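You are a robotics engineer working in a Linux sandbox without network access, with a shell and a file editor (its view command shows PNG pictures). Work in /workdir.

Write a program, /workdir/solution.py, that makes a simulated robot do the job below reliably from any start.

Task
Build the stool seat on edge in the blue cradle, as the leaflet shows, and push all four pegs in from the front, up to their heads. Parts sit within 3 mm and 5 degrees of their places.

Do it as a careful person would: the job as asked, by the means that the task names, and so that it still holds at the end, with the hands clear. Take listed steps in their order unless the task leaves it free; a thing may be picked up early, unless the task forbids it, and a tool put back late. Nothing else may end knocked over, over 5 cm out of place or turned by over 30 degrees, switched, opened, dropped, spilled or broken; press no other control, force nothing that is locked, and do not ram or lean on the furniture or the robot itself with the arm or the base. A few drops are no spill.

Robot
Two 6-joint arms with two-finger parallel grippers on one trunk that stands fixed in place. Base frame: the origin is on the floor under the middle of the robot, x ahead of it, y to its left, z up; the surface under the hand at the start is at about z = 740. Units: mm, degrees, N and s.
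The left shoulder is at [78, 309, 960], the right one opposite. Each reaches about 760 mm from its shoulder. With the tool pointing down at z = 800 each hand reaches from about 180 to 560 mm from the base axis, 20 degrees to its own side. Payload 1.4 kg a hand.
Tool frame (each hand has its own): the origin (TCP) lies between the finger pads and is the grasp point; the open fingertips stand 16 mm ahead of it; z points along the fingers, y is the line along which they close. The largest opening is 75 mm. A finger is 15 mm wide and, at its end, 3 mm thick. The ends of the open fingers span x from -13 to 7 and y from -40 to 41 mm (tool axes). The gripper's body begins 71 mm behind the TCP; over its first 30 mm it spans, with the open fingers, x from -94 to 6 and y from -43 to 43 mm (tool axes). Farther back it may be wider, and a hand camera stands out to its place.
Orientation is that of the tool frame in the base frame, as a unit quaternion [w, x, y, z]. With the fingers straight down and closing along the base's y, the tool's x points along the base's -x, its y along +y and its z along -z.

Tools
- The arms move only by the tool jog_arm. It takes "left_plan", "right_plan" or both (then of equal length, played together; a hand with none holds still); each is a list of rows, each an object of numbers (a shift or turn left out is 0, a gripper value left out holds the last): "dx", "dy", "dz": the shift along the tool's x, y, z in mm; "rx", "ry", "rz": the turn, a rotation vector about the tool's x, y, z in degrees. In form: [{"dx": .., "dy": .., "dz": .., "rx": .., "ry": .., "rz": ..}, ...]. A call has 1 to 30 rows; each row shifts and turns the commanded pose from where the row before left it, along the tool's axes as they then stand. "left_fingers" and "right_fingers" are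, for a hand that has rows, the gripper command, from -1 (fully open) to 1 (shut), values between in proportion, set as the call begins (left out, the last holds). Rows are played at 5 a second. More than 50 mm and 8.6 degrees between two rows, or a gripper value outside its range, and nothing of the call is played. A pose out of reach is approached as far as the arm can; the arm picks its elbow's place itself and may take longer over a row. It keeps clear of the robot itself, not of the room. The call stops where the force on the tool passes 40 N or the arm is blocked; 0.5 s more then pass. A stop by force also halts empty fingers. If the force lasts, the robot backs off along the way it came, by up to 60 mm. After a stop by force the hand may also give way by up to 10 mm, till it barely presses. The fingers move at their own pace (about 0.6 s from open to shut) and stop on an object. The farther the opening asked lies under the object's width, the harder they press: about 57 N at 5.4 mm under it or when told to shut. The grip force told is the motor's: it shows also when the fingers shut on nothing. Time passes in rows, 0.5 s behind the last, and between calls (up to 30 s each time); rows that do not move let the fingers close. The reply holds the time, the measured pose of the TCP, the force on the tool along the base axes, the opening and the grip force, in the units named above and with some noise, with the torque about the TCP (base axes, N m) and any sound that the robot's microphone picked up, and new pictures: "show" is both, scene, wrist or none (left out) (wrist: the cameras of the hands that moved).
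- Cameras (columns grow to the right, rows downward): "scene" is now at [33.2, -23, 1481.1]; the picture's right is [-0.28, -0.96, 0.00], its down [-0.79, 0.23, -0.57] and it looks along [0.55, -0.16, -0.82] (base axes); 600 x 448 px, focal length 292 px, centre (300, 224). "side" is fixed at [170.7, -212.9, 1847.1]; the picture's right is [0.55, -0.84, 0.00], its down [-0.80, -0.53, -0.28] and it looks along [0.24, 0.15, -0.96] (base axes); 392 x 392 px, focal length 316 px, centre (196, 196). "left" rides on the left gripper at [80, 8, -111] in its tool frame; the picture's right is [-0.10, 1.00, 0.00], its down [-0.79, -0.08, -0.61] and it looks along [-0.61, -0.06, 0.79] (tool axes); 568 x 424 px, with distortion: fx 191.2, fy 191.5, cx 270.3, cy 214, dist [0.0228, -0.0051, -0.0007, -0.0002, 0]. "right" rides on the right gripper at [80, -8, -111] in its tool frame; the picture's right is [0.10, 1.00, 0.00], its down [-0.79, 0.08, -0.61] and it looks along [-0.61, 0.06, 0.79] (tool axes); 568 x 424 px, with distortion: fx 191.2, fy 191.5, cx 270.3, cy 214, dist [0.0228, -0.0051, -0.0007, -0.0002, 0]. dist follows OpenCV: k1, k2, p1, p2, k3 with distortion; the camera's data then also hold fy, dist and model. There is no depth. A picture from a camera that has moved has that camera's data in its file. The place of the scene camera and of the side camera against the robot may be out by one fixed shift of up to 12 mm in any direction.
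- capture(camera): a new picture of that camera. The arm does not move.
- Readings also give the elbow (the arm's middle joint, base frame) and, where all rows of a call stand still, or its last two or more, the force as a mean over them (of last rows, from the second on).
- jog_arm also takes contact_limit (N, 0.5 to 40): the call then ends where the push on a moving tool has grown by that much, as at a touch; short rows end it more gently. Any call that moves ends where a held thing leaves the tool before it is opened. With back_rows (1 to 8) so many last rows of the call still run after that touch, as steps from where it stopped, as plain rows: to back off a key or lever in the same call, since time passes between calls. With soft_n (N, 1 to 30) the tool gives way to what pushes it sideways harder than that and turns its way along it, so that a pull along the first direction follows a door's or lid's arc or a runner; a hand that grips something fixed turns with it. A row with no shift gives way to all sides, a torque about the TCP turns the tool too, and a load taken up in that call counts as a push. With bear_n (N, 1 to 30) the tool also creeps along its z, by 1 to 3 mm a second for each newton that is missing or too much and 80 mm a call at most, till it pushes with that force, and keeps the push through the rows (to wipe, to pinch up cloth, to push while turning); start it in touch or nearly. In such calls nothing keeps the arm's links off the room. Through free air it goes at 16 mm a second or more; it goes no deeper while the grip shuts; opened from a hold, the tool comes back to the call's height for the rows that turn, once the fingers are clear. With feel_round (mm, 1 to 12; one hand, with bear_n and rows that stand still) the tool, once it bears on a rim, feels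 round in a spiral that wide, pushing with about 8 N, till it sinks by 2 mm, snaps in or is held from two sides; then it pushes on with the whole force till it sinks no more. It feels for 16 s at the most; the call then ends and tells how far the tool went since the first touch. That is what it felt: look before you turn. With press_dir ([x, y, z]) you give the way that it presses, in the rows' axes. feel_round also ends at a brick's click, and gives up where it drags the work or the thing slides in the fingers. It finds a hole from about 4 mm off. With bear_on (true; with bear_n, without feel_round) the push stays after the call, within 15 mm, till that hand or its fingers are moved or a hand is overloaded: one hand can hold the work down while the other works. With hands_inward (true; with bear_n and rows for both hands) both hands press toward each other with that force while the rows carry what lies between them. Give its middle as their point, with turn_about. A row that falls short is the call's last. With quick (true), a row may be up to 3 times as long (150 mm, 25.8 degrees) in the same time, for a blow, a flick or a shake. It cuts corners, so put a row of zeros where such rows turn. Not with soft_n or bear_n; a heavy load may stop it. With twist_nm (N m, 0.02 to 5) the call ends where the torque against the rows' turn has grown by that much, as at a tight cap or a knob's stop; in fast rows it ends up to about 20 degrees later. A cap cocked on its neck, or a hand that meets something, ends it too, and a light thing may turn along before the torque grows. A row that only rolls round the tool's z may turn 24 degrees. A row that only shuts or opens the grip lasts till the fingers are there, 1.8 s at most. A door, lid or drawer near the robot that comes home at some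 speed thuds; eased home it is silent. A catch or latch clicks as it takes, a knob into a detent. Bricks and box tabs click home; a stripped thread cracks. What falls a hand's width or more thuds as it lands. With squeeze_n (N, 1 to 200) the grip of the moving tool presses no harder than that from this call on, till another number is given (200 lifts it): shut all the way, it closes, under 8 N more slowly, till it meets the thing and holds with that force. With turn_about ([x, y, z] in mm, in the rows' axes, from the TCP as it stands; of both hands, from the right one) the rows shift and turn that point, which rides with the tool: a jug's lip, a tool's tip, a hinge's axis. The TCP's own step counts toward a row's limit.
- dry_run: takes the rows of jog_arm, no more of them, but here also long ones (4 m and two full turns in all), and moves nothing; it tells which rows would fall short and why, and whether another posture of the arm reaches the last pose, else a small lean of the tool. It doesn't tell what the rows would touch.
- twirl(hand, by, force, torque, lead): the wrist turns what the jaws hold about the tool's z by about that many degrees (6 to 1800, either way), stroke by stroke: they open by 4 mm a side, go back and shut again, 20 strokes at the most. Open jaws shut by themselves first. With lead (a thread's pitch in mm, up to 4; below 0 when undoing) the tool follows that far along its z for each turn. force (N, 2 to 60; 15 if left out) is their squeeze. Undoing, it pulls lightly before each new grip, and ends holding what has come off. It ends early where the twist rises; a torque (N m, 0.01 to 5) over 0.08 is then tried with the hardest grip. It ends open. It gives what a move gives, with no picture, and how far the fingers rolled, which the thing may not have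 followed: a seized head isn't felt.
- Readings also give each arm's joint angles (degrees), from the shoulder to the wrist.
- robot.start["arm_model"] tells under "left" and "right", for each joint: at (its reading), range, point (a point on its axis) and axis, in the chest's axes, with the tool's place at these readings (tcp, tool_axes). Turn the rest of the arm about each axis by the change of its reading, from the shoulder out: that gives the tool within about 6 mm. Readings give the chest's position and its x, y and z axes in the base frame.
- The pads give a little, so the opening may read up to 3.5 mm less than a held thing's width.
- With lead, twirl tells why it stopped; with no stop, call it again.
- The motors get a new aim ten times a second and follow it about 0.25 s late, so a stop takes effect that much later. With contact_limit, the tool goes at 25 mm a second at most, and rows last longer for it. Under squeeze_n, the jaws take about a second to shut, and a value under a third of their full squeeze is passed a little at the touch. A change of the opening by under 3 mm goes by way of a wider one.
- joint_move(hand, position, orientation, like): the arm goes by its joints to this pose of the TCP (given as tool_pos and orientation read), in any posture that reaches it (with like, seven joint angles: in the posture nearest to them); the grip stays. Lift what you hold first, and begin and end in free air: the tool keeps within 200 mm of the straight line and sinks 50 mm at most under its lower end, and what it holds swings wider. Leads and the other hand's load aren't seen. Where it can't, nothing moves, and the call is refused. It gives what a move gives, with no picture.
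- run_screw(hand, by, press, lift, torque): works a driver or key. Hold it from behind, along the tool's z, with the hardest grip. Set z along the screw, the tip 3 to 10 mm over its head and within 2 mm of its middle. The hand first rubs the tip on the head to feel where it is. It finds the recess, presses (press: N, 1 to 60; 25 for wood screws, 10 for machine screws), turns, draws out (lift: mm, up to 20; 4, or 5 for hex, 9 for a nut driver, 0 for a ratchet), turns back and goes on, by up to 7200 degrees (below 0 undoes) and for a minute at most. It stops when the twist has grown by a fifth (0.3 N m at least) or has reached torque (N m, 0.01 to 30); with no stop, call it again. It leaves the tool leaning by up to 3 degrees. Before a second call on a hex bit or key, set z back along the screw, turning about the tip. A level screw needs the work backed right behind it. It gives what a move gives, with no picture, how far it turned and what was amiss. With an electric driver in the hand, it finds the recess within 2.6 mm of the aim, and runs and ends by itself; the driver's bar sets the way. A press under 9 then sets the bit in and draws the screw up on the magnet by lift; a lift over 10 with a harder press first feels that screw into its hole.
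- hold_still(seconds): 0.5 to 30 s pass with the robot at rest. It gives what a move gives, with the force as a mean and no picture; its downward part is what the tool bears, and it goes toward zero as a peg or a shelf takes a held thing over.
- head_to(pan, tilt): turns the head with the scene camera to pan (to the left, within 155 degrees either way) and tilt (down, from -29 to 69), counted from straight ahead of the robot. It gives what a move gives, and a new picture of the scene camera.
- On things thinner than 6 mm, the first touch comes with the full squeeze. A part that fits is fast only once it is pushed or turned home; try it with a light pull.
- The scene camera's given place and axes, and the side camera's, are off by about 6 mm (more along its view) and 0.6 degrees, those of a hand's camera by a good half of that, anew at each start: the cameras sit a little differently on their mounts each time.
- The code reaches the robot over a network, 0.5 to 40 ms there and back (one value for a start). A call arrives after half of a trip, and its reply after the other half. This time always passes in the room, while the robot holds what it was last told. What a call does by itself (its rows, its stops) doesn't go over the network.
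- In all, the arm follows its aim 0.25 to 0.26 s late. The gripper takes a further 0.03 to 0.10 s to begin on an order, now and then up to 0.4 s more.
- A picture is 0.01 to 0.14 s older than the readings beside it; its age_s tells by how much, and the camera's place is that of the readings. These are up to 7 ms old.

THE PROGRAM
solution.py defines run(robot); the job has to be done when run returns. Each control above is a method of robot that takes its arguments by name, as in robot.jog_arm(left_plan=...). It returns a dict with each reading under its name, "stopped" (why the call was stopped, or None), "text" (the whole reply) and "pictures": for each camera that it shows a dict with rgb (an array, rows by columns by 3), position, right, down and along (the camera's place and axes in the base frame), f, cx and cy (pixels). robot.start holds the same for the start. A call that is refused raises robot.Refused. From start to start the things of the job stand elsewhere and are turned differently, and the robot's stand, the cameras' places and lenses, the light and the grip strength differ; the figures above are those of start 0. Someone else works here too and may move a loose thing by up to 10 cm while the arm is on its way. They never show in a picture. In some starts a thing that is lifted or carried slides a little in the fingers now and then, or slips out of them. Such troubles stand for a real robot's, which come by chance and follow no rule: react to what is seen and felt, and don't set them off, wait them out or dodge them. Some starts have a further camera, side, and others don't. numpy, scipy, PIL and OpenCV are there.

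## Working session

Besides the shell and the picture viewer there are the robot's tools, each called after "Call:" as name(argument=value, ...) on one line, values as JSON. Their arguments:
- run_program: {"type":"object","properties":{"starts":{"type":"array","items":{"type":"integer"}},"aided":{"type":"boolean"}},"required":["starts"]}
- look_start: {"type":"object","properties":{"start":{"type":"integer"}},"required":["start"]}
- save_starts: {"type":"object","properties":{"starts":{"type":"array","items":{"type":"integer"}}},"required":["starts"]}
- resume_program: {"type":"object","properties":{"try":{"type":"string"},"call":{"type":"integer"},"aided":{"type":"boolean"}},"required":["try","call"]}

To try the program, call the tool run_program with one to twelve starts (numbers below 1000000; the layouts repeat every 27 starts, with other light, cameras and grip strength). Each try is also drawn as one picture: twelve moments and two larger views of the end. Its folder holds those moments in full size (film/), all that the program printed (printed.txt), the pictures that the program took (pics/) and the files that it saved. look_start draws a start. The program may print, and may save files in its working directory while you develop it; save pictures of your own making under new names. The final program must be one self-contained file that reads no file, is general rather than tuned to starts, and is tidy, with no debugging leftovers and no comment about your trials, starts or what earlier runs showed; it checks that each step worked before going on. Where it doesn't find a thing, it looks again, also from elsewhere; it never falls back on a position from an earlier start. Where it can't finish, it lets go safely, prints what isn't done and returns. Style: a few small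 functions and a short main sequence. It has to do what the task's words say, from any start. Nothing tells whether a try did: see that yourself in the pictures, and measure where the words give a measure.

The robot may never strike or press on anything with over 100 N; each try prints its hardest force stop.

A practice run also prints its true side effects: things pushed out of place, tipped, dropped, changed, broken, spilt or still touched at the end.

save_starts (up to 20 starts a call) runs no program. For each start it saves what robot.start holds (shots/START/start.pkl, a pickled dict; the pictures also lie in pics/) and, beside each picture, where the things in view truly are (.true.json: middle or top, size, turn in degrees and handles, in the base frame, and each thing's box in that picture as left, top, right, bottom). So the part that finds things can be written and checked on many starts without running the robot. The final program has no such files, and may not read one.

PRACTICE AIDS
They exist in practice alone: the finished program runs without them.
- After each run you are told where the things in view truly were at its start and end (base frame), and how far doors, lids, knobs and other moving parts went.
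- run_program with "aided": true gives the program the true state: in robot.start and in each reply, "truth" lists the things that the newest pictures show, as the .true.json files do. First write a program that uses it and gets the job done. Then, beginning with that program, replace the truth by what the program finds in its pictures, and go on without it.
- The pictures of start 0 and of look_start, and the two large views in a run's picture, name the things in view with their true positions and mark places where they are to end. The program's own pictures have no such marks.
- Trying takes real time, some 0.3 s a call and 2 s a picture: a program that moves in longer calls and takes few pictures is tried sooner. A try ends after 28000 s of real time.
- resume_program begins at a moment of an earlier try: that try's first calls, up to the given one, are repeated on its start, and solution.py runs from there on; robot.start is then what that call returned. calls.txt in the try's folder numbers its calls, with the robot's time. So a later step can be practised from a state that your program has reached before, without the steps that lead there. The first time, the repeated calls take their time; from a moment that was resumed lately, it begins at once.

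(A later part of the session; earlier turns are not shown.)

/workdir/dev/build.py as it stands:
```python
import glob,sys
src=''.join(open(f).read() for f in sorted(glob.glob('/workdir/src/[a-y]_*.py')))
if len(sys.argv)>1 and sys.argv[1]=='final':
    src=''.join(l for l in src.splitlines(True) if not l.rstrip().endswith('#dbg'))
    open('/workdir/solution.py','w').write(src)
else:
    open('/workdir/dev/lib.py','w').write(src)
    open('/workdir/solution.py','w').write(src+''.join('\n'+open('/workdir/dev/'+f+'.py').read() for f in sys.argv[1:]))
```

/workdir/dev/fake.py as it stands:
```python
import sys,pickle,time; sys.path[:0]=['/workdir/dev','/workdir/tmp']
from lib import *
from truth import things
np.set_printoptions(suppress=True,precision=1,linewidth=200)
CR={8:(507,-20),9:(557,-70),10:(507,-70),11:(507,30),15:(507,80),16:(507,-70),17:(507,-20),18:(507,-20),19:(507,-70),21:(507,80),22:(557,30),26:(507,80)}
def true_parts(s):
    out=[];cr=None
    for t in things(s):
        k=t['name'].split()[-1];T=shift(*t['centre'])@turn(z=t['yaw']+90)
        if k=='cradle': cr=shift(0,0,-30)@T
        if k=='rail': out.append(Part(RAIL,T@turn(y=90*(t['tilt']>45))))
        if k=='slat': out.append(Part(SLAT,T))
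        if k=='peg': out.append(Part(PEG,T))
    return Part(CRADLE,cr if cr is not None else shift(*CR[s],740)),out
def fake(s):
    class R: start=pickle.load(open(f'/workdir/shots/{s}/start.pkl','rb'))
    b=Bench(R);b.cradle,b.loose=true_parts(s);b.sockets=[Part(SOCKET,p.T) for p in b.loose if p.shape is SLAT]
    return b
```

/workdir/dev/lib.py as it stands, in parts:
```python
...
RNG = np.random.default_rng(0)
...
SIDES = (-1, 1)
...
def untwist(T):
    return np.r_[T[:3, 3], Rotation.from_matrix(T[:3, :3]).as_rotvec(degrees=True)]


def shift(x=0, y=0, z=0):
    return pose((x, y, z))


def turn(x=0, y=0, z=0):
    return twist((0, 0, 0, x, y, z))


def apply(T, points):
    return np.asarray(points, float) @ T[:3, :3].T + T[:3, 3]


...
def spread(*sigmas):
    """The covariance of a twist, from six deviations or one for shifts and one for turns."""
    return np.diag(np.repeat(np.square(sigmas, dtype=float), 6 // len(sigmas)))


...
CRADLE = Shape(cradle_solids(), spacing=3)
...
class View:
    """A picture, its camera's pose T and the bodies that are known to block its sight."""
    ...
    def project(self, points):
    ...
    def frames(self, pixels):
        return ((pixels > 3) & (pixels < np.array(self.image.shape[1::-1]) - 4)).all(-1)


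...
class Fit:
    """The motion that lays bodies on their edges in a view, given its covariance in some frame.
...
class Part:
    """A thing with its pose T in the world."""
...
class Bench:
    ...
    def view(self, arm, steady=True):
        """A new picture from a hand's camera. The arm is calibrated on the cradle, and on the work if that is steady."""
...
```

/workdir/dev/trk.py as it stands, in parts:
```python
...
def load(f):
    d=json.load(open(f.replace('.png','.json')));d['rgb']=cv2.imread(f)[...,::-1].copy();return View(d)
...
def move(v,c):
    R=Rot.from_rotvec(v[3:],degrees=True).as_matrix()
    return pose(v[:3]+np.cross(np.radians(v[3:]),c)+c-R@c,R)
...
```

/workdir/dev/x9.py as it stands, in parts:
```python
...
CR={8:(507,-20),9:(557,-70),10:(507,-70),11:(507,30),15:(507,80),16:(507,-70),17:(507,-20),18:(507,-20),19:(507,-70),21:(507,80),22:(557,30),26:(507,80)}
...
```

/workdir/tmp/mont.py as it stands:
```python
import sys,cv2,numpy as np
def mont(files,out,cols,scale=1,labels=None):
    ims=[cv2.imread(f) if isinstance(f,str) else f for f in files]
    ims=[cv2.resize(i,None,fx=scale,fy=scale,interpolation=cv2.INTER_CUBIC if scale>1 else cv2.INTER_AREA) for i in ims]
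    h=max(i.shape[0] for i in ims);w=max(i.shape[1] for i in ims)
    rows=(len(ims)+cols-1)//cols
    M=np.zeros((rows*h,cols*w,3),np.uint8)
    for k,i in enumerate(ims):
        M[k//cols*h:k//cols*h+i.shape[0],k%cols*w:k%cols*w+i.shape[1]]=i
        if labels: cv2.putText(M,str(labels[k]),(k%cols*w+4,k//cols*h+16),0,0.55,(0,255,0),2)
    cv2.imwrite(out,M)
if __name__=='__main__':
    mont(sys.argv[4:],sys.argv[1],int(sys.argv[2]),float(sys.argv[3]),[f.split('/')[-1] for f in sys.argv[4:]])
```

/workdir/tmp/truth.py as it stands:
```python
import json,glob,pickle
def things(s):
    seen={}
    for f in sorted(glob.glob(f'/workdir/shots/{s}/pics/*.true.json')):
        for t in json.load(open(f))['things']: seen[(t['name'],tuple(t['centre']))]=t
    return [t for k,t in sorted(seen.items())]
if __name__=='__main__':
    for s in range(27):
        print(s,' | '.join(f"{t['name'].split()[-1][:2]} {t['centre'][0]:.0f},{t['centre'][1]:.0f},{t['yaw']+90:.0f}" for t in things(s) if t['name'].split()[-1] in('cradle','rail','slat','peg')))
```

Call:
run_program(starts=[0,2,4,7,10,13,15,19,21,22], aided=true)

```text
start 0: the program ran to its end; ended at 60 s after 26 calls; force stops 0; side effects: none; picture: runs/021_start0/film.png
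truly, at the start (base frame, mm): seat slat middle [456.0, 206.0, 859.0], turned -95.0 degrees; seat slat middle [535.0, 198.0, 859.0], turned -95.0 degrees; seat slat middle [615.0, 191.0, 859.0], turned -95.0 degrees; mortised rail middle [489.0, -402.0, 764.0], turned 7.0 degrees; square peg middle [476.0, 93.0, 756.0], turned -95.0 degrees; square peg middle [431.0, -338.0, 756.0], turned -83.0 degrees; mortised rail middle [477.0, -496.0, 764.0], turned 17.0 degrees; square peg middle [575.0, 84.0, 756.0], turned -95.0 degrees; square peg middle [531.0, -327.0, 756.0], turned -83.0 degrees; seat cradle middle [507.0, -120.0, 770.0], turned -90.0 degrees; parts board middle [488.0, -397.0, 744.0], turned -83.0 degrees; parts board middle [531.0, 153.0, 759.0], turned -95.0 degrees
truly, at the end (base frame, mm): seat slat middle [456.0, 206.0, 859.0], turned -95.0 degrees; seat slat middle [535.0, 198.0, 859.0], turned -95.0 degrees; seat slat middle [615.0, 191.0, 859.0], turned -95.0 degrees; mortised rail middle [489.0, -402.0, 764.0], turned 7.0 degrees; square peg middle [476.0, 93.0, 756.0], turned -95.0 degrees; square peg middle [431.0, -338.0, 756.0], turned -83.0 degrees; mortised rail middle [477.0, -496.0, 764.0], turned 17.0 degrees; square peg middle [575.0, 84.0, 756.0], turned -95.0 degrees; square peg middle [531.0, -327.0, 756.0], turned -83.0 degrees; parts board middle [488.0, -397.0, 744.0], turned -83.0 degrees
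['0.84', '0.76', '0.80', '0.69', '0.79', '0.50', '0.75', '0.79', '0.76', '0.61']

start 2: the program ran to its end; ended at 62 s after 26 calls; force stops 0; side effects: none; picture: runs/021_start2/film.png
truly, at the start (base frame, mm): seat slat middle [420.0, 247.0, 859.0], turned -91.0 degrees; seat slat middle [500.0, 246.0, 859.0], turned -91.0 degrees; seat slat middle [580.0, 245.0, 859.0], turned -91.0 degrees; mortised rail middle [367.0, -116.0, 755.0], turned 103.0 degrees; square peg middle [449.0, 136.0, 756.0], turned -91.0 degrees; square peg middle [472.0, -328.0, 756.0], turned -87.0 degrees; mortised rail middle [469.0, -506.0, 762.0], turned -168.0 degrees; square peg middle [549.0, 135.0, 756.0], turned -91.0 degrees; square peg middle [572.0, -324.0, 756.0], turned -87.0 degrees; seat cradle middle [507.0, -120.0, 770.0], turned -90.0 degrees; parts board middle [500.0, 201.0, 759.0], turned -91.0 degrees; parts board middle [524.0, -391.0, 744.0], turned -87.0 degrees
truly, at the end (base frame, mm): seat slat middle [420.0, 247.0, 859.0], turned -91.0 degrees; seat slat middle [500.0, 246.0, 859.0], turned -91.0 degrees; seat slat middle [580.0, 245.0, 859.0], turned -91.0 degrees; mortised rail middle [367.0, -116.0, 755.0], turned 103.0 degrees; square peg middle [449.0, 136.0, 756.0], turned -91.0 degrees; square peg middle [472.0, -328.0, 756.0], turned -87.0 degrees; mortised rail middle [469.0, -506.0, 762.0], turned -168.0 degrees; square peg middle [549.0, 135.0, 756.0], turned -91.0 degrees; square peg middle [572.0, -324.0, 756.0], turned -87.0 degrees; parts board middle [524.0, -391.0, 744.0], turned -87.0 degrees; parts board middle [500.0, 201.0, 759.0], turned -91.0 degrees
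['0.64', '0.61', '0.58', '0.59', '0.59', '0.80', '0.77', '0.79', '0.73', '0.84']

start 4: the program ran to its end; ended at 62 s after 26 calls; force stops 0; side effects: none; picture: runs/021_start4/film.png
truly, at the start (base frame, mm): seat slat middle [397.0, 434.0, 859.0], turned -85.0 degrees; seat slat middle [476.0, 441.0, 859.0], turned -85.0 degrees; seat slat middle [556.0, 448.0, 859.0], turned -85.0 degrees; mortised rail middle [524.0, -208.0, 764.0], turned -3.0 degrees; square peg middle [436.0, 327.0, 756.0], turned -85.0 degrees; square peg middle [479.0, -135.0, 756.0], turned -93.0 degrees; mortised rail middle [498.0, -315.0, 762.0], turned -12.0 degrees; square peg middle [536.0, 336.0, 756.0], turned -85.0 degrees; square peg middle [578.0, -141.0, 756.0], turned -93.0 degrees; parts board middle [480.0, 396.0, 759.0], turned -85.0 degrees; seat cradle middle [507.0, 80.0, 770.0], turned -90.0 degrees; parts board middle [524.0, -203.0, 744.0], turned -93.0 degrees
truly, at the end (base frame, mm): seat slat middle [397.0, 434.0, 859.0], turned -85.0 degrees; seat slat middle [476.0, 441.0, 859.0], turned -85.0 degrees; seat slat middle [556.0, 448.0, 859.0], turned -85.0 degrees; mortised rail middle [524.0, -208.0, 764.0], turned -3.0 degrees; square peg middle [436.0, 327.0, 756.0], turned -85.0 degrees; square peg middle [479.0, -135.0, 756.0], turned -93.0 degrees; mortised rail middle [498.0, -315.0, 762.0], turned -12.0 degrees; square peg middle [536.0, 336.0, 756.0], turned -85.0 degrees; square peg middle [578.0, -141.0, 756.0], turned -93.0 degrees; parts board middle [480.0, 396.0, 759.0], turned -85.0 degrees
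['0.57', '0.57', '0.56', '0.52', '0.63', '0.82', '0.66', '0.77', '0.69', '0.77']

start 7: the program ran to its end; ended at 61 s after 26 calls; force stops 0; side effects: none; picture: runs/021_start7/film.png
truly, at the start (base frame, mm): seat slat middle [406.0, 293.0, 859.0], turned -89.0 degrees; seat slat middle [486.0, 294.0, 859.0], turned -89.0 degrees; seat slat middle [566.0, 295.0, 859.0], turned -89.0 degrees; mortised rail middle [491.0, -450.0, 755.0], turned 175.0 degrees; square peg middle [438.0, 184.0, 756.0], turned -89.0 degrees; square peg middle [435.0, -220.0, 756.0], turned -89.0 degrees; mortised rail middle [565.0, -349.0, 764.0], turned -168.0 degrees; square peg middle [537.0, 185.0, 756.0], turned -89.0 degrees; square peg middle [535.0, -218.0, 756.0], turned -89.0 degrees; seat cradle middle [507.0, -20.0, 770.0], turned -90.0 degrees; parts board middle [485.0, -284.0, 744.0], turned -89.0 degrees; parts board middle [486.0, 249.0, 759.0], turned -89.0 degrees
truly, at the end (base frame, mm): seat slat middle [406.0, 293.0, 859.0], turned -89.0 degrees; seat slat middle [486.0, 294.0, 859.0], turned -89.0 degrees; seat slat middle [566.0, 295.0, 859.0], turned -89.0 degrees; mortised rail middle [491.0, -450.0, 755.0], turned 175.0 degrees; square peg middle [438.0, 184.0, 756.0], turned -89.0 degrees; square peg middle [435.0, -220.0, 756.0], turned -89.0 degrees; mortised rail middle [565.0, -349.0, 764.0], turned -168.0 degrees; square peg middle [537.0, 185.0, 756.0], turned -89.0 degrees; square peg middle [535.0, -218.0, 756.0], turned -89.0 degrees; parts board middle [485.0, -284.0, 744.0], turned -89.0 degrees; parts board middle [486.0, 249.0, 759.0], turned -89.0 degrees
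['0.84', '0.79', '0.82', '0.69', '0.82', '0.82', '0.69', '0.80', '0.73', '0.83']

start 10: the program ran to its end; ended at 61 s after 26 calls; force stops 0; side effects: none; picture: runs/021_start10/film.png
truly, at the start (base frame, mm): seat slat middle [437.0, 259.0, 859.0], turned -85.0 degrees; seat slat middle [517.0, 267.0, 859.0], turned -85.0 degrees; seat slat middle [596.0, 274.0, 859.0], turned -85.0 degrees; mortised rail middle [529.0, -359.0, 764.0], turned 7.0 degrees; square peg middle [478.0, 153.0, 756.0], turned -85.0 degrees; square peg middle [471.0, -296.0, 756.0], turned -83.0 degrees; mortised rail middle [524.0, -484.0, 762.0], turned 36.0 degrees; square peg middle [577.0, 162.0, 756.0], turned -85.0 degrees; square peg middle [570.0, -284.0, 756.0], turned -83.0 degrees; parts board middle [528.0, -354.0, 744.0], turned -83.0 degrees; parts board middle [521.0, 222.0, 759.0], turned -85.0 degrees
truly, at the end (base frame, mm): seat slat middle [437.0, 259.0, 859.0], turned -85.0 degrees; seat slat middle [517.0, 267.0, 859.0], turned -85.0 degrees; seat slat middle [596.0, 274.0, 859.0], turned -85.0 degrees; mortised rail middle [529.0, -359.0, 764.0], turned 7.0 degrees; square peg middle [478.0, 153.0, 756.0], turned -85.0 degrees; square peg middle [471.0, -296.0, 756.0], turned -83.0 degrees; mortised rail middle [524.0, -484.0, 762.0], turned 36.0 degrees; square peg middle [577.0, 162.0, 756.0], turned -85.0 degrees; square peg middle [570.0, -284.0, 756.0], turned -83.0 degrees; parts board middle [528.0, -354.0, 744.0], turned -83.0 degrees; parts board middle [521.0, 222.0, 759.0], turned -85.0 degrees
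['0.48', '0.34', '0.31', '0.38', '0.67', '0.30', '0.34', '0.34', '0.33', '0.86']

start 13: the program ran to its end; ended at 61 s after 26 calls; force stops 0; side effects: none; picture: runs/021_start13/film.png
truly, at the start (base frame, mm): seat slat middle [415.0, 301.0, 859.0], turned -79.0 degrees; seat slat middle [494.0, 316.0, 859.0], turned -79.0 degrees; seat slat middle [573.0, 331.0, 859.0], turned -79.0 degrees; mortised rail middle [456.0, -292.0, 764.0], turned -171.0 degrees; square peg middle [466.0, 198.0, 756.0], turned -79.0 degrees; square peg middle [454.0, -231.0, 756.0], turned -86.0 degrees; mortised rail middle [450.0, -407.0, 763.0], turned 156.0 degrees; square peg middle [564.0, 217.0, 756.0], turned -79.0 degrees; square peg middle [553.0, -224.0, 756.0], turned -86.0 degrees; seat cradle middle [507.0, -20.0, 770.0], turned -90.0 degrees; parts board middle [507.0, -292.0, 744.0], turned -86.0 degrees; parts board middle [502.0, 271.0, 759.0], turned -79.0 degrees
truly, at the end (base frame, mm): seat slat middle [415.0, 301.0, 859.0], turned -79.0 degrees; seat slat middle [494.0, 316.0, 859.0], turned -79.0 degrees; seat slat middle [573.0, 331.0, 859.0], turned -79.0 degrees; mortised rail middle [456.0, -292.0, 764.0], turned -171.0 degrees; square peg middle [466.0, 198.0, 756.0], turned -79.0 degrees; square peg middle [454.0, -231.0, 756.0], turned -86.0 degrees; mortised rail middle [450.0, -407.0, 763.0], turned 156.0 degrees; square peg middle [564.0, 217.0, 756.0], turned -79.0 degrees; square peg middle [553.0, -224.0, 756.0], turned -86.0 degrees; parts board middle [507.0, -292.0, 744.0], turned -86.0 degrees; parts board middle [502.0, 271.0, 759.0], turned -79.0 degrees
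['0.63', '0.52', '0.55', '0.52', '0.56', '0.56', '0.53', '0.66', '0.54', '0.64']

start 15: the program ran to its end; ended at 62 s after 26 calls; force stops 0; side effects: none; picture: runs/021_start15/film.png
truly, at the start (base frame, mm): seat slat middle [424.0, 406.0, 859.0], turned -90.0 degrees; seat slat middle [504.0, 406.0, 859.0], turned -90.0 degrees; seat slat middle [584.0, 405.0, 859.0], turned -90.0 degrees; mortised rail middle [497.0, -232.0, 764.0], turned -19.0 degrees; square peg middle [454.0, 296.0, 756.0], turned -90.0 degrees; square peg middle [472.0, -149.0, 756.0], turned -109.0 degrees; mortised rail middle [563.0, -388.0, 752.0], turned 2.0 degrees; square peg middle [554.0, 295.0, 756.0], turned -90.0 degrees; square peg middle [567.0, -182.0, 756.0], turned -109.0 degrees; parts board middle [498.0, -227.0, 744.0], turned -109.0 degrees; parts board middle [504.0, 361.0, 759.0], turned -90.0 degrees
truly, at the end (base frame, mm): seat slat middle [424.0, 406.0, 859.0], turned -90.0 degrees; seat slat middle [504.0, 406.0, 859.0], turned -90.0 degrees; seat slat middle [584.0, 405.0, 859.0], turned -90.0 degrees; mortised rail middle [497.0, -232.0, 764.0], turned -19.0 degrees; square peg middle [454.0, 296.0, 756.0], turned -90.0 degrees; square peg middle [472.0, -149.0, 756.0], turned -109.0 degrees; mortised rail middle [563.0, -388.0, 752.0], turned 2.0 degrees; square peg middle [554.0, 295.0, 756.0], turned -90.0 degrees; square peg middle [567.0, -182.0, 756.0], turned -109.0 degrees; parts board middle [504.0, 361.0, 759.0], turned -90.0 degrees; parts board middle [498.0, -227.0, 744.0], turned -109.0 degrees
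['0.62', '0.59', '0.57', '0.58', '0.64', '0.80', '0.66', '0.80', '0.72', '0.77']

start 19: the program ran to its end; ended at 63 s after 26 calls; force stops 0; side effects: none; picture: runs/021_start19/film.png
truly, at the start (base frame, mm): seat slat middle [383.0, 252.0, 859.0], turned -84.0 degrees; seat slat middle [463.0, 260.0, 859.0], turned -84.0 degrees; seat slat middle [542.0, 268.0, 859.0], turned -84.0 degrees; mortised rail middle [375.0, -211.0, 763.0], turned 73.0 degrees; square peg middle [424.0, 146.0, 756.0], turned -84.0 degrees; square peg middle [442.0, -274.0, 756.0], turned -96.0 degrees; mortised rail middle [451.0, -494.0, 760.0], turned -37.0 degrees; square peg middle [524.0, 156.0, 756.0], turned -84.0 degrees; square peg middle [542.0, -283.0, 756.0], turned -96.0 degrees; parts board middle [485.0, -343.0, 744.0], turned -96.0 degrees; parts board middle [467.0, 215.0, 759.0], turned -84.0 degrees
truly, at the end (base frame, mm): seat slat middle [383.0, 252.0, 859.0], turned -84.0 degrees; seat slat middle [463.0, 260.0, 859.0], turned -84.0 degrees; seat slat middle [542.0, 268.0, 859.0], turned -84.0 degrees; mortised rail middle [375.0, -211.0, 763.0], turned 73.0 degrees; square peg middle [424.0, 146.0, 756.0], turned -84.0 degrees; square peg middle [442.0, -274.0, 756.0], turned -96.0 degrees; mortised rail middle [451.0, -494.0, 760.0], turned -37.0 degrees; square peg middle [524.0, 156.0, 756.0], turned -84.0 degrees; square peg middle [542.0, -283.0, 756.0], turned -96.0 degrees; parts board middle [485.0, -343.0, 744.0], turned -96.0 degrees; parts board middle [467.0, 215.0, 759.0], turned -84.0 degrees
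['0.67', '0.56', '0.57', '0.55', '0.54', '0.79', '0.70', '0.80', '0.73', '0.81']

start 21: the program ran to its end; ended at 62 s after 26 calls; force stops 0; side effects: none; picture: runs/021_start21/film.png
truly, at the start (base frame, mm): seat slat middle [388.0, 399.0, 859.0], turned -81.0 degrees; seat slat middle [468.0, 411.0, 859.0], turned -81.0 degrees; seat slat middle [547.0, 423.0, 859.0], turned -81.0 degrees; mortised rail middle [521.0, -254.0, 764.0], turned -16.0 degrees; square peg middle [435.0, 295.0, 756.0], turned -81.0 degrees; square peg middle [492.0, -173.0, 756.0], turned -106.0 degrees; mortised rail middle [451.0, -302.0, 764.0], turned -21.0 degrees; square peg middle [534.0, 310.0, 756.0], turned -81.0 degrees; square peg middle [588.0, -200.0, 756.0], turned -106.0 degrees; parts board middle [474.0, 367.0, 759.0], turned -81.0 degrees; parts board middle [522.0, -249.0, 744.0], turned -106.0 degrees
truly, at the end (base frame, mm): seat slat middle [388.0, 399.0, 859.0], turned -81.0 degrees; seat slat middle [468.0, 411.0, 859.0], turned -81.0 degrees; seat slat middle [547.0, 423.0, 859.0], turned -81.0 degrees; mortised rail middle [521.0, -254.0, 764.0], turned -16.0 degrees; square peg middle [435.0, 295.0, 756.0], turned -81.0 degrees; square peg middle [492.0, -173.0, 756.0], turned -106.0 degrees; mortised rail middle [451.0, -302.0, 764.0], turned -21.0 degrees; square peg middle [534.0, 310.0, 756.0], turned -81.0 degrees; square peg middle [588.0, -200.0, 756.0], turned -106.0 degrees; parts board middle [474.0, 367.0, 759.0], turned -81.0 degrees; parts board middle [522.0, -249.0, 744.0], turned -106.0 degrees
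['0.84', '0.78', '0.79', '0.66', '0.84', '0.69', '0.62', '0.67', '0.58', '0.77']

start 22: the program ran to its end; ended at 63 s after 26 calls; force stops 0; side effects: none; picture: runs/021_start22/film.png
truly, at the start (base frame, mm): seat slat middle [466.0, 386.0, 859.0], turned -93.0 degrees; seat slat middle [546.0, 382.0, 859.0], turned -93.0 degrees; seat slat middle [626.0, 378.0, 859.0], turned -93.0 degrees; mortised rail middle [620.0, -229.0, 764.0], turned -173.0 degrees; square peg middle [491.0, 275.0, 756.0], turned -93.0 degrees; square peg middle [452.0, -209.0, 756.0], turned -83.0 degrees; mortised rail middle [563.0, -350.0, 764.0], turned 7.0 degrees; square peg middle [590.0, 270.0, 756.0], turned -93.0 degrees; square peg middle [551.0, -197.0, 756.0], turned -83.0 degrees; parts board middle [509.0, -268.0, 744.0], turned -83.0 degrees; parts board middle [543.0, 337.0, 759.0], turned -93.0 degrees
truly, at the end (base frame, mm): seat slat middle [466.0, 386.0, 859.0], turned -93.0 degrees; seat slat middle [546.0, 382.0, 859.0], turned -93.0 degrees; seat slat middle [626.0, 378.0, 859.0], turned -93.0 degrees; mortised rail middle [620.0, -229.0, 764.0], turned -173.0 degrees; square peg middle [491.0, 275.0, 756.0], turned -93.0 degrees; square peg middle [452.0, -209.0, 756.0], turned -83.0 degrees; mortised rail middle [563.0, -350.0, 764.0], turned 7.0 degrees; square peg middle [590.0, 270.0, 756.0], turned -93.0 degrees; square peg middle [551.0, -197.0, 756.0], turned -83.0 degrees; parts board middle [543.0, 337.0, 759.0], turned -93.0 degrees; parts board middle [509.0, -268.0, 744.0], turned -83.0 degrees
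['0.39', '0.39', '0.42', '0.37', '0.38', '0.37', '0.41', '0.44', '0.43', '0.38']
```

```bash
cd /workdir && python3 tmp/mont.py tmp/m.jpg 3 0.45 runs/021_start10/ov/001.jpg runs/021_start10/ov/007.jpg runs/021_start22/ov/001.jpg runs/021_start22/ov/007.jpg runs/021_start13/ov/002.jpg runs/021_start4/ov/002.jpg; grep fixed runs/021_start{10,22,13,4}/fits.txt
```

```text
runs/021_start10/fits.txt:1 fixed q0.48 w564 [-31.3  10.5 -14.1  -1.7  -5.1   0.3]
runs/021_start10/fits.txt:2 fixed q0.34 w580 [-4.5 19.3 13.9  2.   1.5 -2.5]
runs/021_start10/fits.txt:3 fixed q0.31 w654 [ -1.7 -24.8  -3.    2.5   3.3  -1.9]
runs/021_start10/fits.txt:4 fixed q0.38 w588 [-16.1  17.5  -2.2   0.    2.   -4. ]
runs/021_start10/fits.txt:5 fixed q0.67 w340 [-41.8  14.9  20.2  -1.   -3.4  -0.7]
runs/021_start10/fits.txt:6 fixed q0.30 w537 [ -3.8 -28.5  26.5   1.5   3.2  -3. ]
runs/021_start10/fits.txt:7 fixed q0.34 w644 [-32.5  13.3   4.9   0.7  -1.5  -2.2]
runs/021_start10/fits.txt:8 fixed q0.34 w490 [-13.8   6.2 -17.6  -0.8  -0.1  -3.9]
runs/021_start10/fits.txt:9 fixed q0.33 w635 [  1.5 -15.2  -4.1   1.7   3.8  -1.3]
runs/021_start10/fits.txt:10 fixed q0.86 w432 [-46.    0.   17.2   0.1  -2.6  -3.8]
runs/021_start22/fits.txt:1 fixed q0.39 w569 [-15.4 -10.8  -5.9   0.3   1.5   2.4]
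runs/021_start22/fits.txt:2 fixed q0.39 w610 [-26.4 -30.  -17.1  -0.6  -4.8   2.2]
runs/021_start22/fits.txt:3 fixed q0.42 w706 [-6.7 -0.2 -5.6 -0.  -0.2  2. ]
runs/021_start22/fits.txt:4 fixed q0.37 w673 [-12.1   8.9 -15.3  -0.5  -4.8   3. ]
runs/021_start22/fits.txt:5 fixed q0.38 w417 [ -1.3 -11.1   3.   -1.2  -1.8   2.8]
runs/021_start22/fits.txt:6 fixed q0.37 w519 [ -1.2 -13.4 -31.3   1.1   0.6   1.7]
runs/021_start22/fits.txt:7 fixed q0.41 w723 [-13.6 -15.8  10.9   2.2  -5.9   1.7]
runs/021_start22/fits.txt:8 fixed q0.44 w452 [17.7  3.8 26.4  1.5 -0.6  0.8]
runs/021_start22/fits.txt:9 fixed q0.43 w605 [-11.3 -24.6   8.6   3.2  -3.8   1.6]
runs/021_start22/fits.txt:10 fixed q0.38 w498 [ 3.6 -2.4  6.4 -0.7 -3.1  1.7]
runs/021_start13/fits.txt:1 fixed q0.63 w477 [29.1 22.6 -7.9 -0.2  0.2 -5.6]
runs/021_start13/fits.txt:2 fixed q0.52 w587 [-4.1  3.9  4.   0.2 -1.4 -0.8]
runs/021_start13/fits.txt:3 fixed q0.55 w629 [-8.  -1.7  0.3  0.4  0.2 -0.5]
runs/021_start13/fits.txt:4 fixed q0.52 w605 [-2.3 -0.5  2.8  0.6 -0.2 -0.2]
runs/021_start13/fits.txt:5 fixed q0.56 w462 [-1.5 -0.2 -0.5  0.2  0.  -0.2]
runs/021_start13/fits.txt:6 fixed q0.56 w553 [ 11.8  -5.5 -11.8   1.1  -6.3   3.4]
runs/021_start13/fits.txt:7 fixed q0.53 w751 [-6.1  4.5 -3.5 -1.7  0.1  0.8]
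runs/021_start13/fits.txt:8 fixed q0.66 w524 [-4.4  1.5 -2.1 -0.3 -0.6  0.1]
runs/021_start13/fits.txt:9 fixed q0.54 w609 [-1.9  2.7  1.1 -0.5 -0.1  0.1]
runs/021_start13/fits.txt:10 fixed q0.64 w485 [-4.   3.6 -0.8 -0.5 -0.2  0.4]
runs/021_start4/fits.txt:1 fixed q0.57 w555 [15.7 23.2 -3.4 -0.3 -0.5 -0.6]
runs/021_start4/fits.txt:2 fixed q0.57 w597 [-5.6 -2.9  4.1  0.1 -0.8 -0.3]
runs/021_start4/fits.txt:3 fixed q0.56 w655 [-1.3 -3.5  2.4  0.2  0.5 -0.5]
runs/021_start4/fits.txt:4 fixed q0.52 w658 [-3.6  1.  -0.6  0.1 -0.6 -0.1]
runs/021_start4/fits.txt:5 fixed q0.63 w375 [ 0.9 -8.2  2.   0.5  0.2 -0.5]
runs/021_start4/fits.txt:6 fixed q0.82 w529 [-0.4  6.3 -0.3  1.1 -1.3 -0.6]
runs/021_start4/fits.txt:7 fixed q0.66 w758 [-4.2 -0.5  2.3 -0.2 -0.1  0.3]
runs/021_start4/fits.txt:8 fixed q0.77 w488 [ 1.1 -2.1  0.9 -0.2  0.2  0.1]
runs/021_start4/fits.txt:9 fixed q0.69 w587 [-1.2 -2.8  1.7 -0.2  0.  -0.1]
runs/021_start4/fits.txt:10 fixed q0.77 w426 [11.3  2.1 -0.2 -0.8  0.2  0.2]
```

View /workdir/tmp/m.jpg

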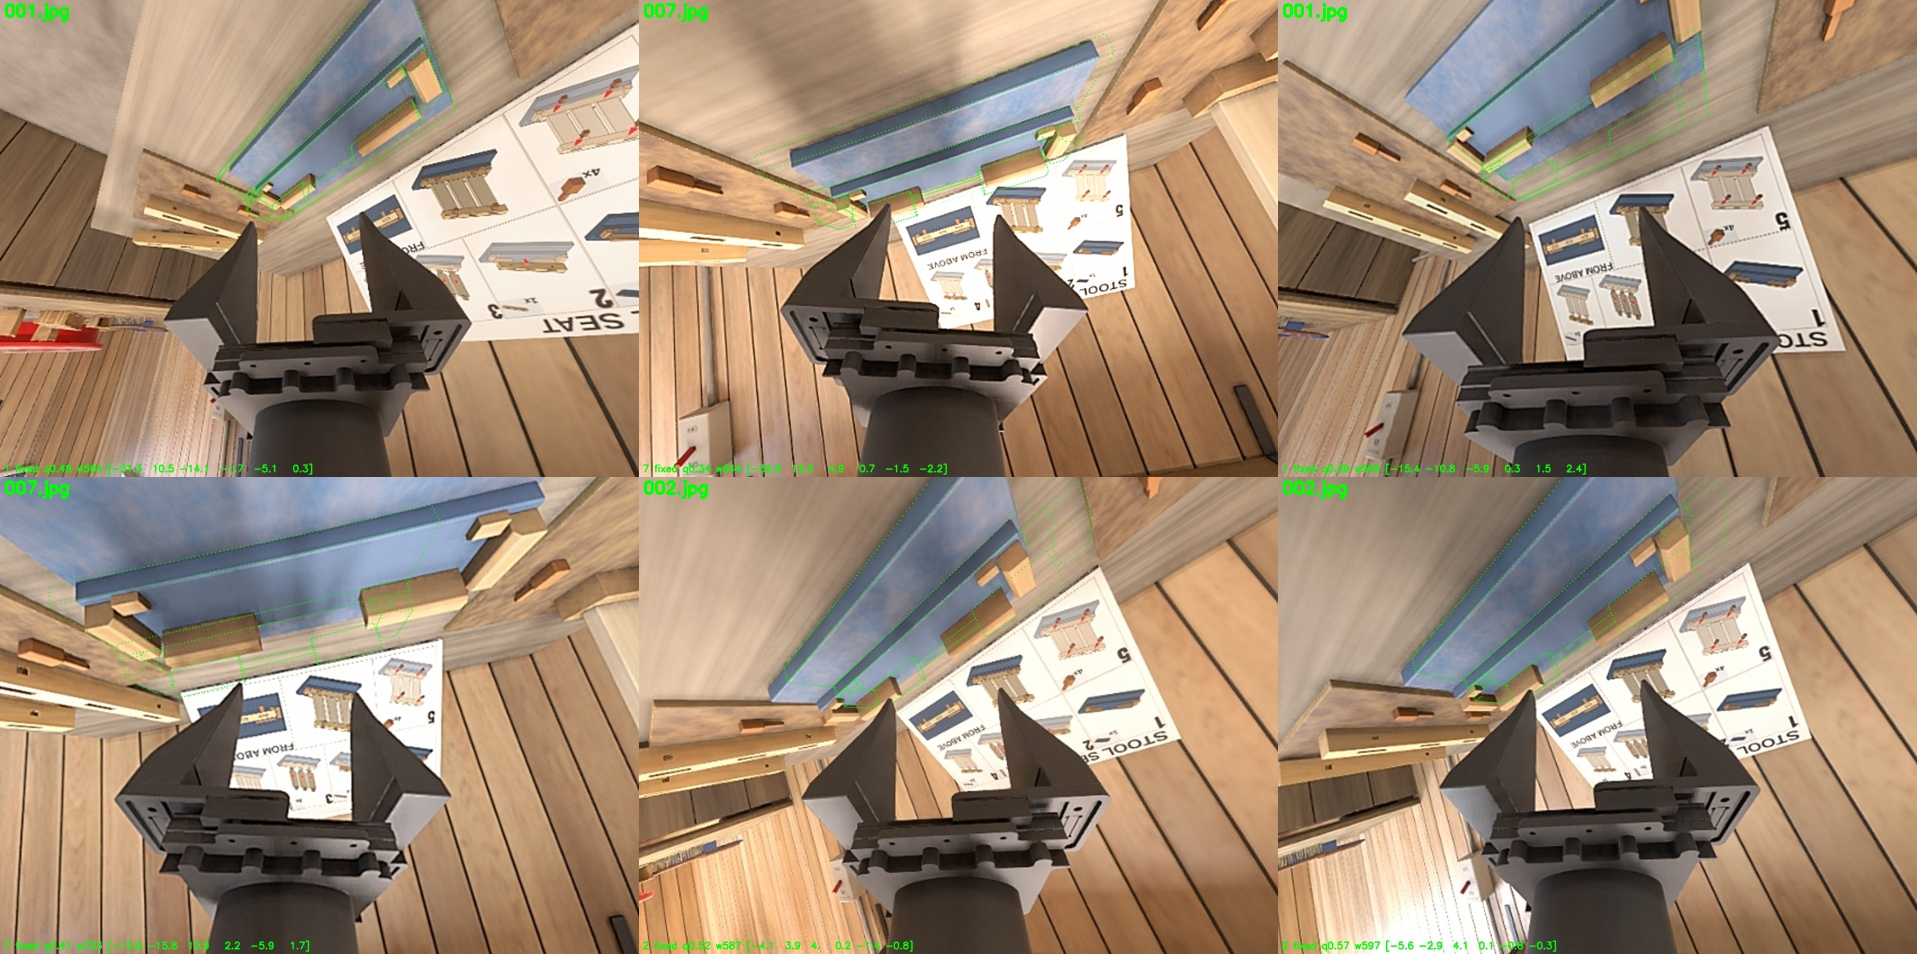

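```bash
cd /workdir
python3 - <<'EOF'
import pickle,sys,cv2,numpy as np
sys.path[:0]=['tmp'];from mont import mont
ims=[]
for s in ('021_start0','021_start2','020_start3','021_start19'):
    d=pickle.load(open(f'runs/{s}/survey.pkl','rb'))
    ims+=[d['scene2']['rgb'][...,::-1]]+[w['rgb'][::-1,::-1,::-1] for w in d['wrist']]
mont(ims,'tmp/m.jpg',3,1)
EOF
```

```text
(no output)
```

View /workdir/tmp/m.jpg

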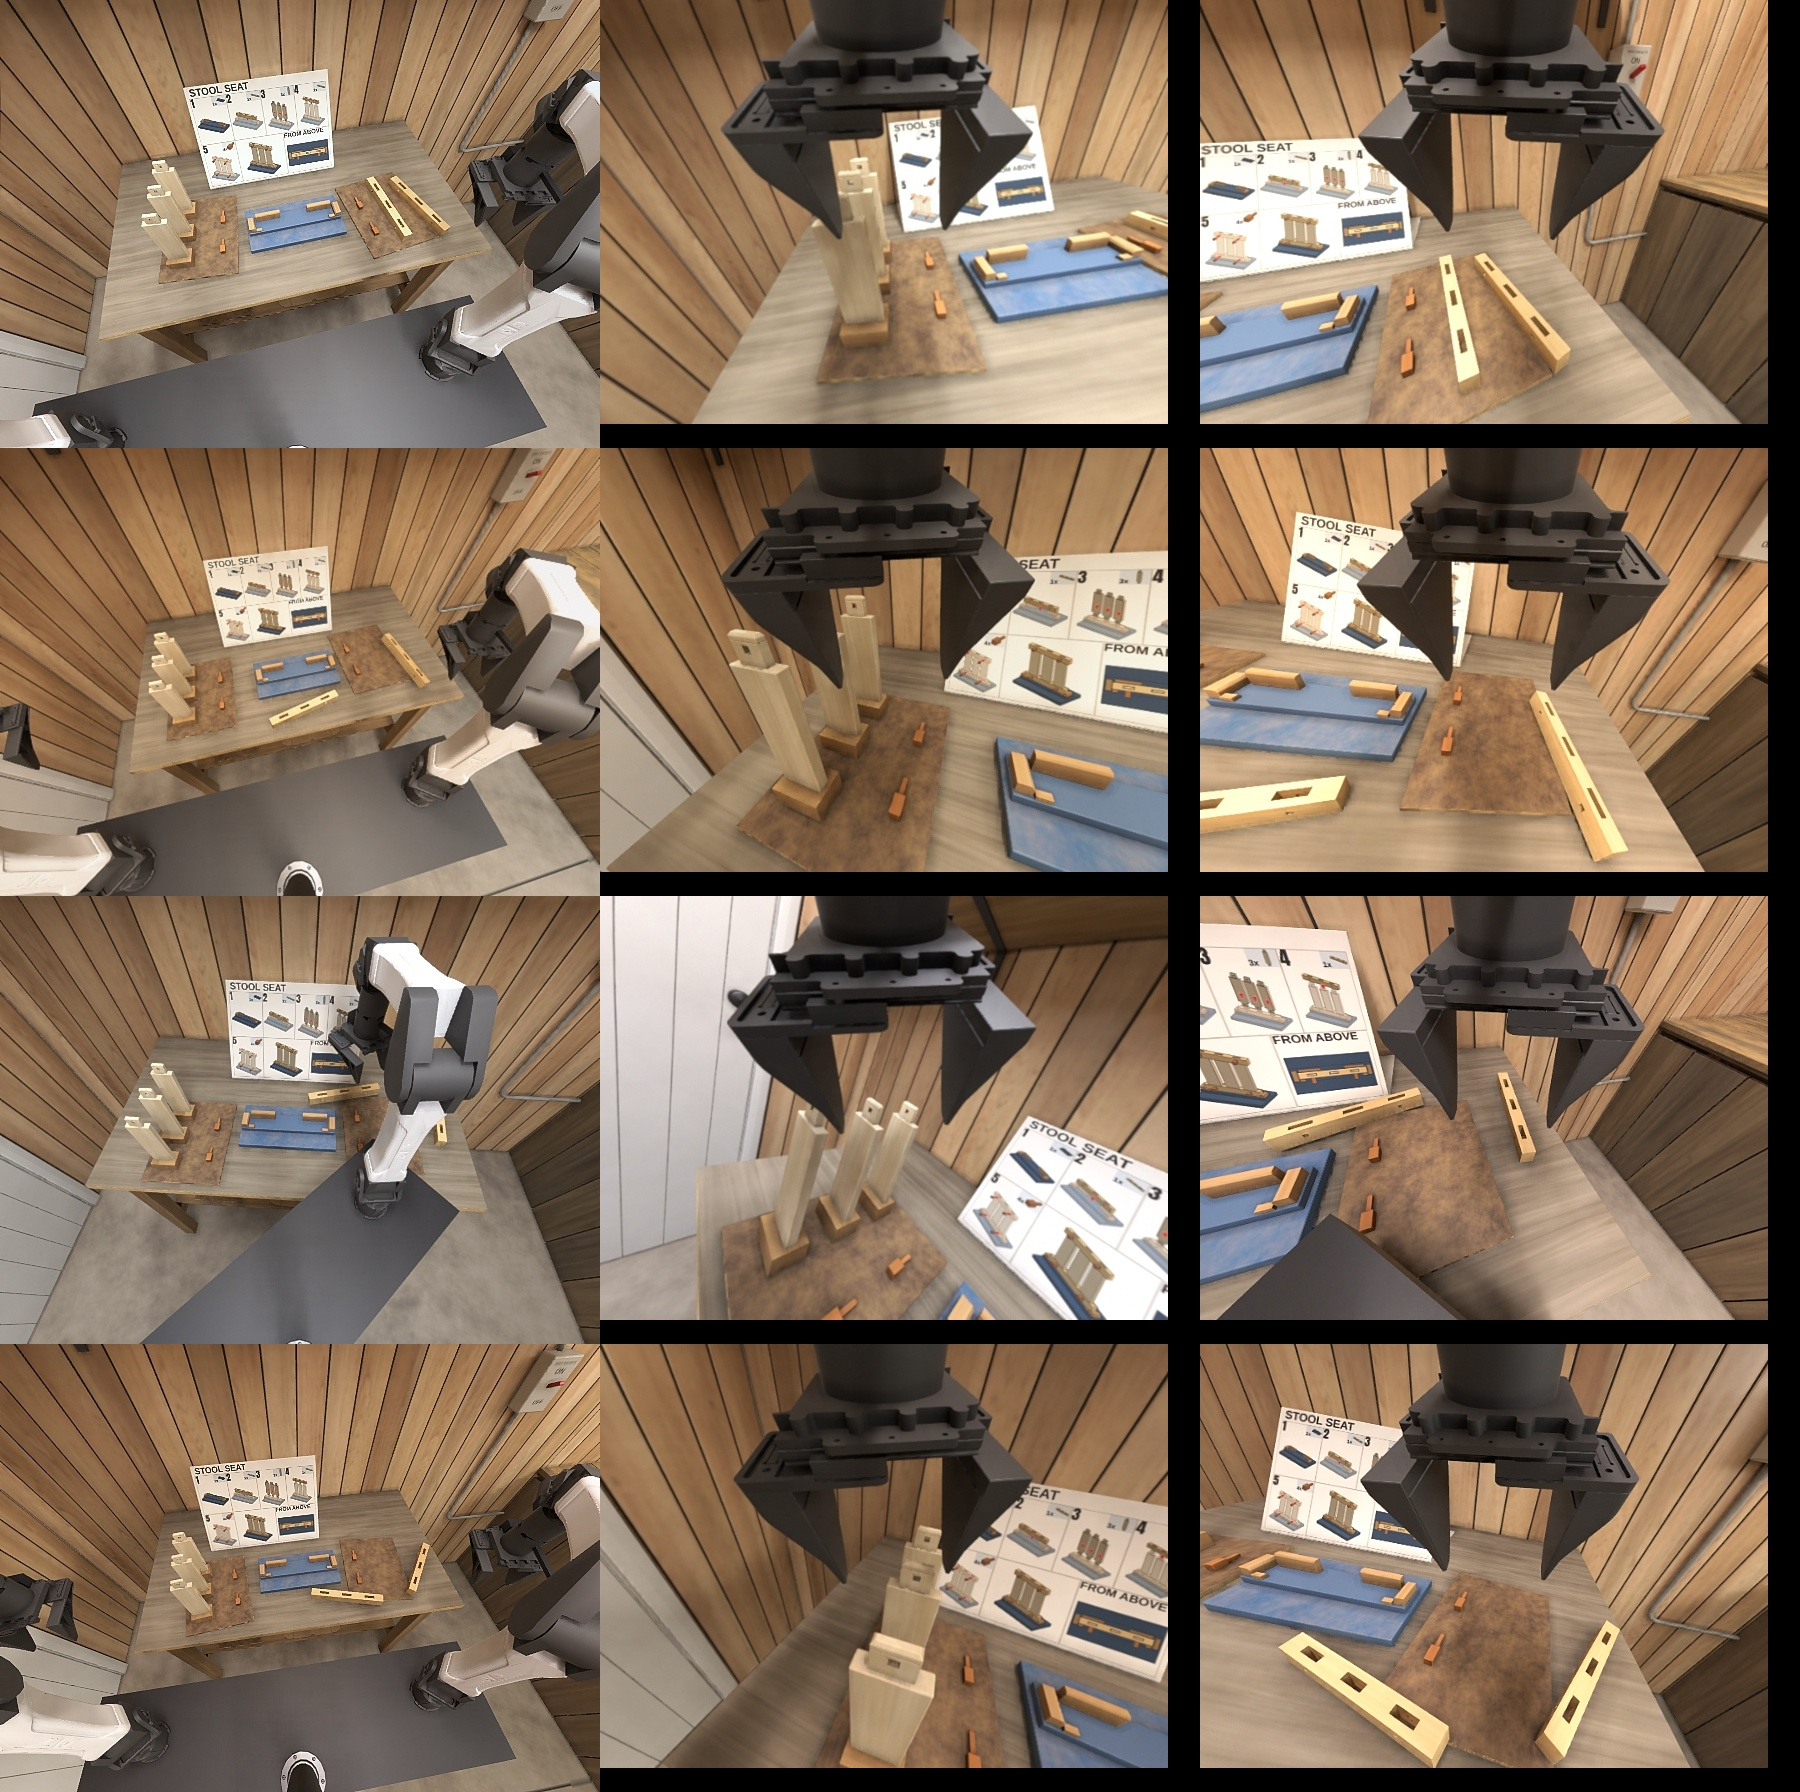

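```bash
cd /workdir && cat > tmp/det.py <<'EOF'
import sys,pickle,time,glob; sys.path[:0]=['/workdir/dev','/workdir/tmp']
import lib
from lib import *
from mont import mont
from fake import true_parts
from replay import draw
np.set_printoptions(suppress=True,precision=2,linewidth=200)
lib.note=lambda *a:None

def edge_field(view):
    """Per pixel a complex number: twice the direction of the edge there, and up to 1 for its clearness."""
    smooth = cv2.GaussianBlur(view.image, (0, 0), .7)
    down, right = np.gradient(smooth - .5 * smooth.mean(2, keepdims=True), axis=(0, 1))
    field = ((down - 1j * right) ** 2).sum(2) / (smooth.mean(2) + .05) ** 2
    field = cv2.GaussianBlur(field.real, (0, 0), .9) + 1j * cv2.GaussianBlur(field.imag, (0, 0), .9)
    return field / (np.abs(field) + TAU)
TAU=.002
def rays(view, pixels):
    flat = cv2.undistortPoints(((pixels - view.centre) / view.focal)[:, None], np.eye(3), np.array(view.distortion, float))[:, 0]
    return np.c_[flat, np.ones(len(flat))] @ view.T[:3, :3].T

def candidates(view, shape, rest, within, count=60000):
    field, eye = edge_field(view), view.T[:3, 3]
    points, steps = apply(rest, shape.points), shape.steps @ rest[:3, :3].T
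    level = np.flatnonzero((np.abs(steps[:, 2]) < .01) & (shape.faces[..., :3] @ rest[2, :3] > .5).any(1))
    rows, columns = np.nonzero(np.abs(field) > .4)
    def rate(places, some):
        spin = np.exp(1j * places[:, 2:])
        def world(p):
            xy = (p[:, 0] + 1j * p[:, 1]) * spin + places[:, :1] + 1j * places[:, 1:2]
            return np.stack([xy.real, xy.imag, np.broadcast_to(p[:, 2], xy.shape)], -1)
        local = (eye[0] - places[:, :1] + 1j * (eye[1] - places[:, 1:2])) / spin
        local = np.c_[local.real, local.imag, np.full(len(places), eye[2]), np.ones(len(places))] @ inv(rest).T
        facing = (local @ shape.faces[some].reshape(-1, 4).T > 0).reshape(len(places), -1, 2).any(2)
        a, b = view.project(world(points[some])), view.project(world(points[some] + steps[some]))
        along = (b - a) @ (1, 1j)
        inside = view.frames(a)
        a = np.rint(a * inside[..., None]).astype(int)
        weight = facing * np.abs(along) + 1e-9
        return (weight * inside * (field[a[..., 1], a[..., 0]] * np.exp(-2j * np.angle(along))).real).sum(1) / weight.sum(1)
    pixels=np.c_[columns,rows].astype(float);t=np.exp(.5j*np.angle(field[rows,columns]))
    R=[rays(view,p) for p in (pixels,pixels+np.c_[t.real,t.imag])]
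    i, k = RNG.integers(len(rows), size=count*3), RNG.choice(level, count*3)
    a, b = ((eye[:2] + r[i, :2] * ((points[k, 2] - eye[2]) / np.minimum(r[i, 2],-1e-3))[:, None]) @ (1, 1j) for r in R)
    yaw = np.angle((b - a) * RNG.choice(SIDES, len(i)) / (steps[k, :2] @ (1, 1j)))
    xy = a - points[k, :2] @ (1, 1j) * np.exp(1j * yaw)
    places = np.c_[xy.real, xy.imag, yaw]
    places = places[within(places[:, :2])][:count]
    size = norm(shape.points, axis=1).max()
    for samples, keep, jitter in ((40, 3000, 4), (120, 1000, 3), (200,500,1.5)):
        some = RNG.choice(len(points), samples)
        score = np.concatenate([rate(p, some) for p in np.array_split(places, 20)])
        order = np.argsort(-score)
        order = order[np.sort(np.unique((places[order] // (8,8,.3)).astype(int), axis=0, return_index=True)[1])][:keep]
        best,top = places[order],score[order]
        places = np.vstack([best, np.repeat(best[:keep//3], 9, 0) + RNG.normal(size=(len(best[:keep//3]) * 9, 3)) * (jitter, jitter, jitter / size)])
    out=[]
    for p,s in zip(best,top):
        if all(norm(p[:2]-o[:2])>20 for o,_ in out): out.append((p,s))
        if len(out)>=10: break
    return [(shift(*p[:2])@turn(z=np.degrees(p[2]))@rest,s) for p,s in out]

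DATA={}
for f in sorted(glob.glob('/workdir/runs/02[01]_start*/survey.pkl')):
    d=pickle.load(open(f,'rb'));DATA[d.get('s',3)]=d
if __name__=='__main__':
  for s,d in DATA.items():
    v=View(d['scene2']);t=time.time()
    C=candidates(v,CRADLE,shift(z=740),lambda p:norm(p,axis=1)<900)
    out=[]
    for T,sc in C[:4]:
        f=Fit(v,[(CRADLE,T)],T,spread(5,5,6,.5,.5,2));T=f.move@T
        out.append(f'{untwist(T)[[0,1,2,5]].round()} {sc:.2f} q{f.quality:.2f}')
    print(s,round(time.time()-t,1),untwist(true_parts(s)[0].T)[:2],*out)
EOF
python3 dev/build.py; python3 tmp/det.py
```

```text
3 1.1 [ 380. -337.] [ 384. -335.  746.  -45.] 0.74 q0.86 [ 401. -317.  747.  -45.] 0.53 q0.73 [ 369. -349.  747.  -45.] 0.49 q0.75 [ 423. -369.  752.  140.] 0.45 q0.37
0 1.0 [ 507. -120.] [ 516. -116.  749.    0.] 0.72 q0.86 [515. -98. 750.   0.] 0.49 q0.75 [ 568. -121.  746.  180.] 0.43 q0.46 [ 462. -115.  742.   -0.] 0.42 q0.40
10 1.1 [507. -70.] [559. -67. 741.   0.] 0.69 q0.83 [557. -86. 744.  -0.] 0.50 q0.72 [ 609.  -66.  746. -180.] 0.47 q0.54 [ 554.  -44.  744. -180.] 0.45 q0.58
13 1.1 [507. -20.] [505. -12. 754.  -0.] 0.71 q0.83 [505.   8. 754.  -1.] 0.51 q0.70 [505. -35. 754.  -0.] 0.51 q0.72 [764. -80. 740. 180.] 0.45 q0.37
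15 1.1 [507.  80.] [517.  77. 746.  -1.] 0.72 q0.86 [516. 102. 747.  -1.] 0.49 q0.73 [515.  55. 747.  -1.] 0.48 q0.73 [ 604. -524.  736.   45.] 0.47 q0.37
19 1.0 [507. -70.] [512. -71. 737.   1.] 0.72 q0.82 [511. -92. 740.   1.] 0.47 q0.72 [ 506.  -48.  742. -180.] 0.44 q0.58 [707. -39. 738. 175.] 0.43 q0.44
2 1.0 [ 507. -120.] [ 515. -117.  733.    0.] 0.72 q0.81 [ 515. -139.  733.    0.] 0.48 q0.72 [ 461. -132.  741. -180.] 0.47 q0.48 [514. -95. 735.   0.] 0.46 q0.70
21 1.0 [507.  80.] [521.  78. 735.  -1.] 0.74 q0.80 [520. 100. 738.  -1.] 0.51 q0.69 [565.  75. 743. 177.] 0.48 q0.46 [520.  58. 737.  -1.] 0.47 q0.71
22 0.9 [557.  30.] [511.  38. 749.  -0.] 0.69 q0.83 [511.  16. 750.   0.] 0.51 q0.70 [507.  59. 750. 180.] 0.49 q0.58 [771. -50. 742.  -0.] 0.47 q0.50
4 0.8 [507.  80.] [507.  69. 739.  -1.] 0.78 q0.83 [505.  50. 742.  -0.] 0.48 q0.72 [506.  90. 742.  -1.] 0.48 q0.70 [453.  67. 752.  -1.] 0.48 q0.43
7 0.8 [507. -20.] [516.  -6. 751.  -1.] 0.70 q0.78 [514. -23. 754.  -1.] 0.46 q0.70 [526.  17. 739. 179.] 0.44 q0.56 [758. -81. 737.  -8.] 0.42 q0.38
```

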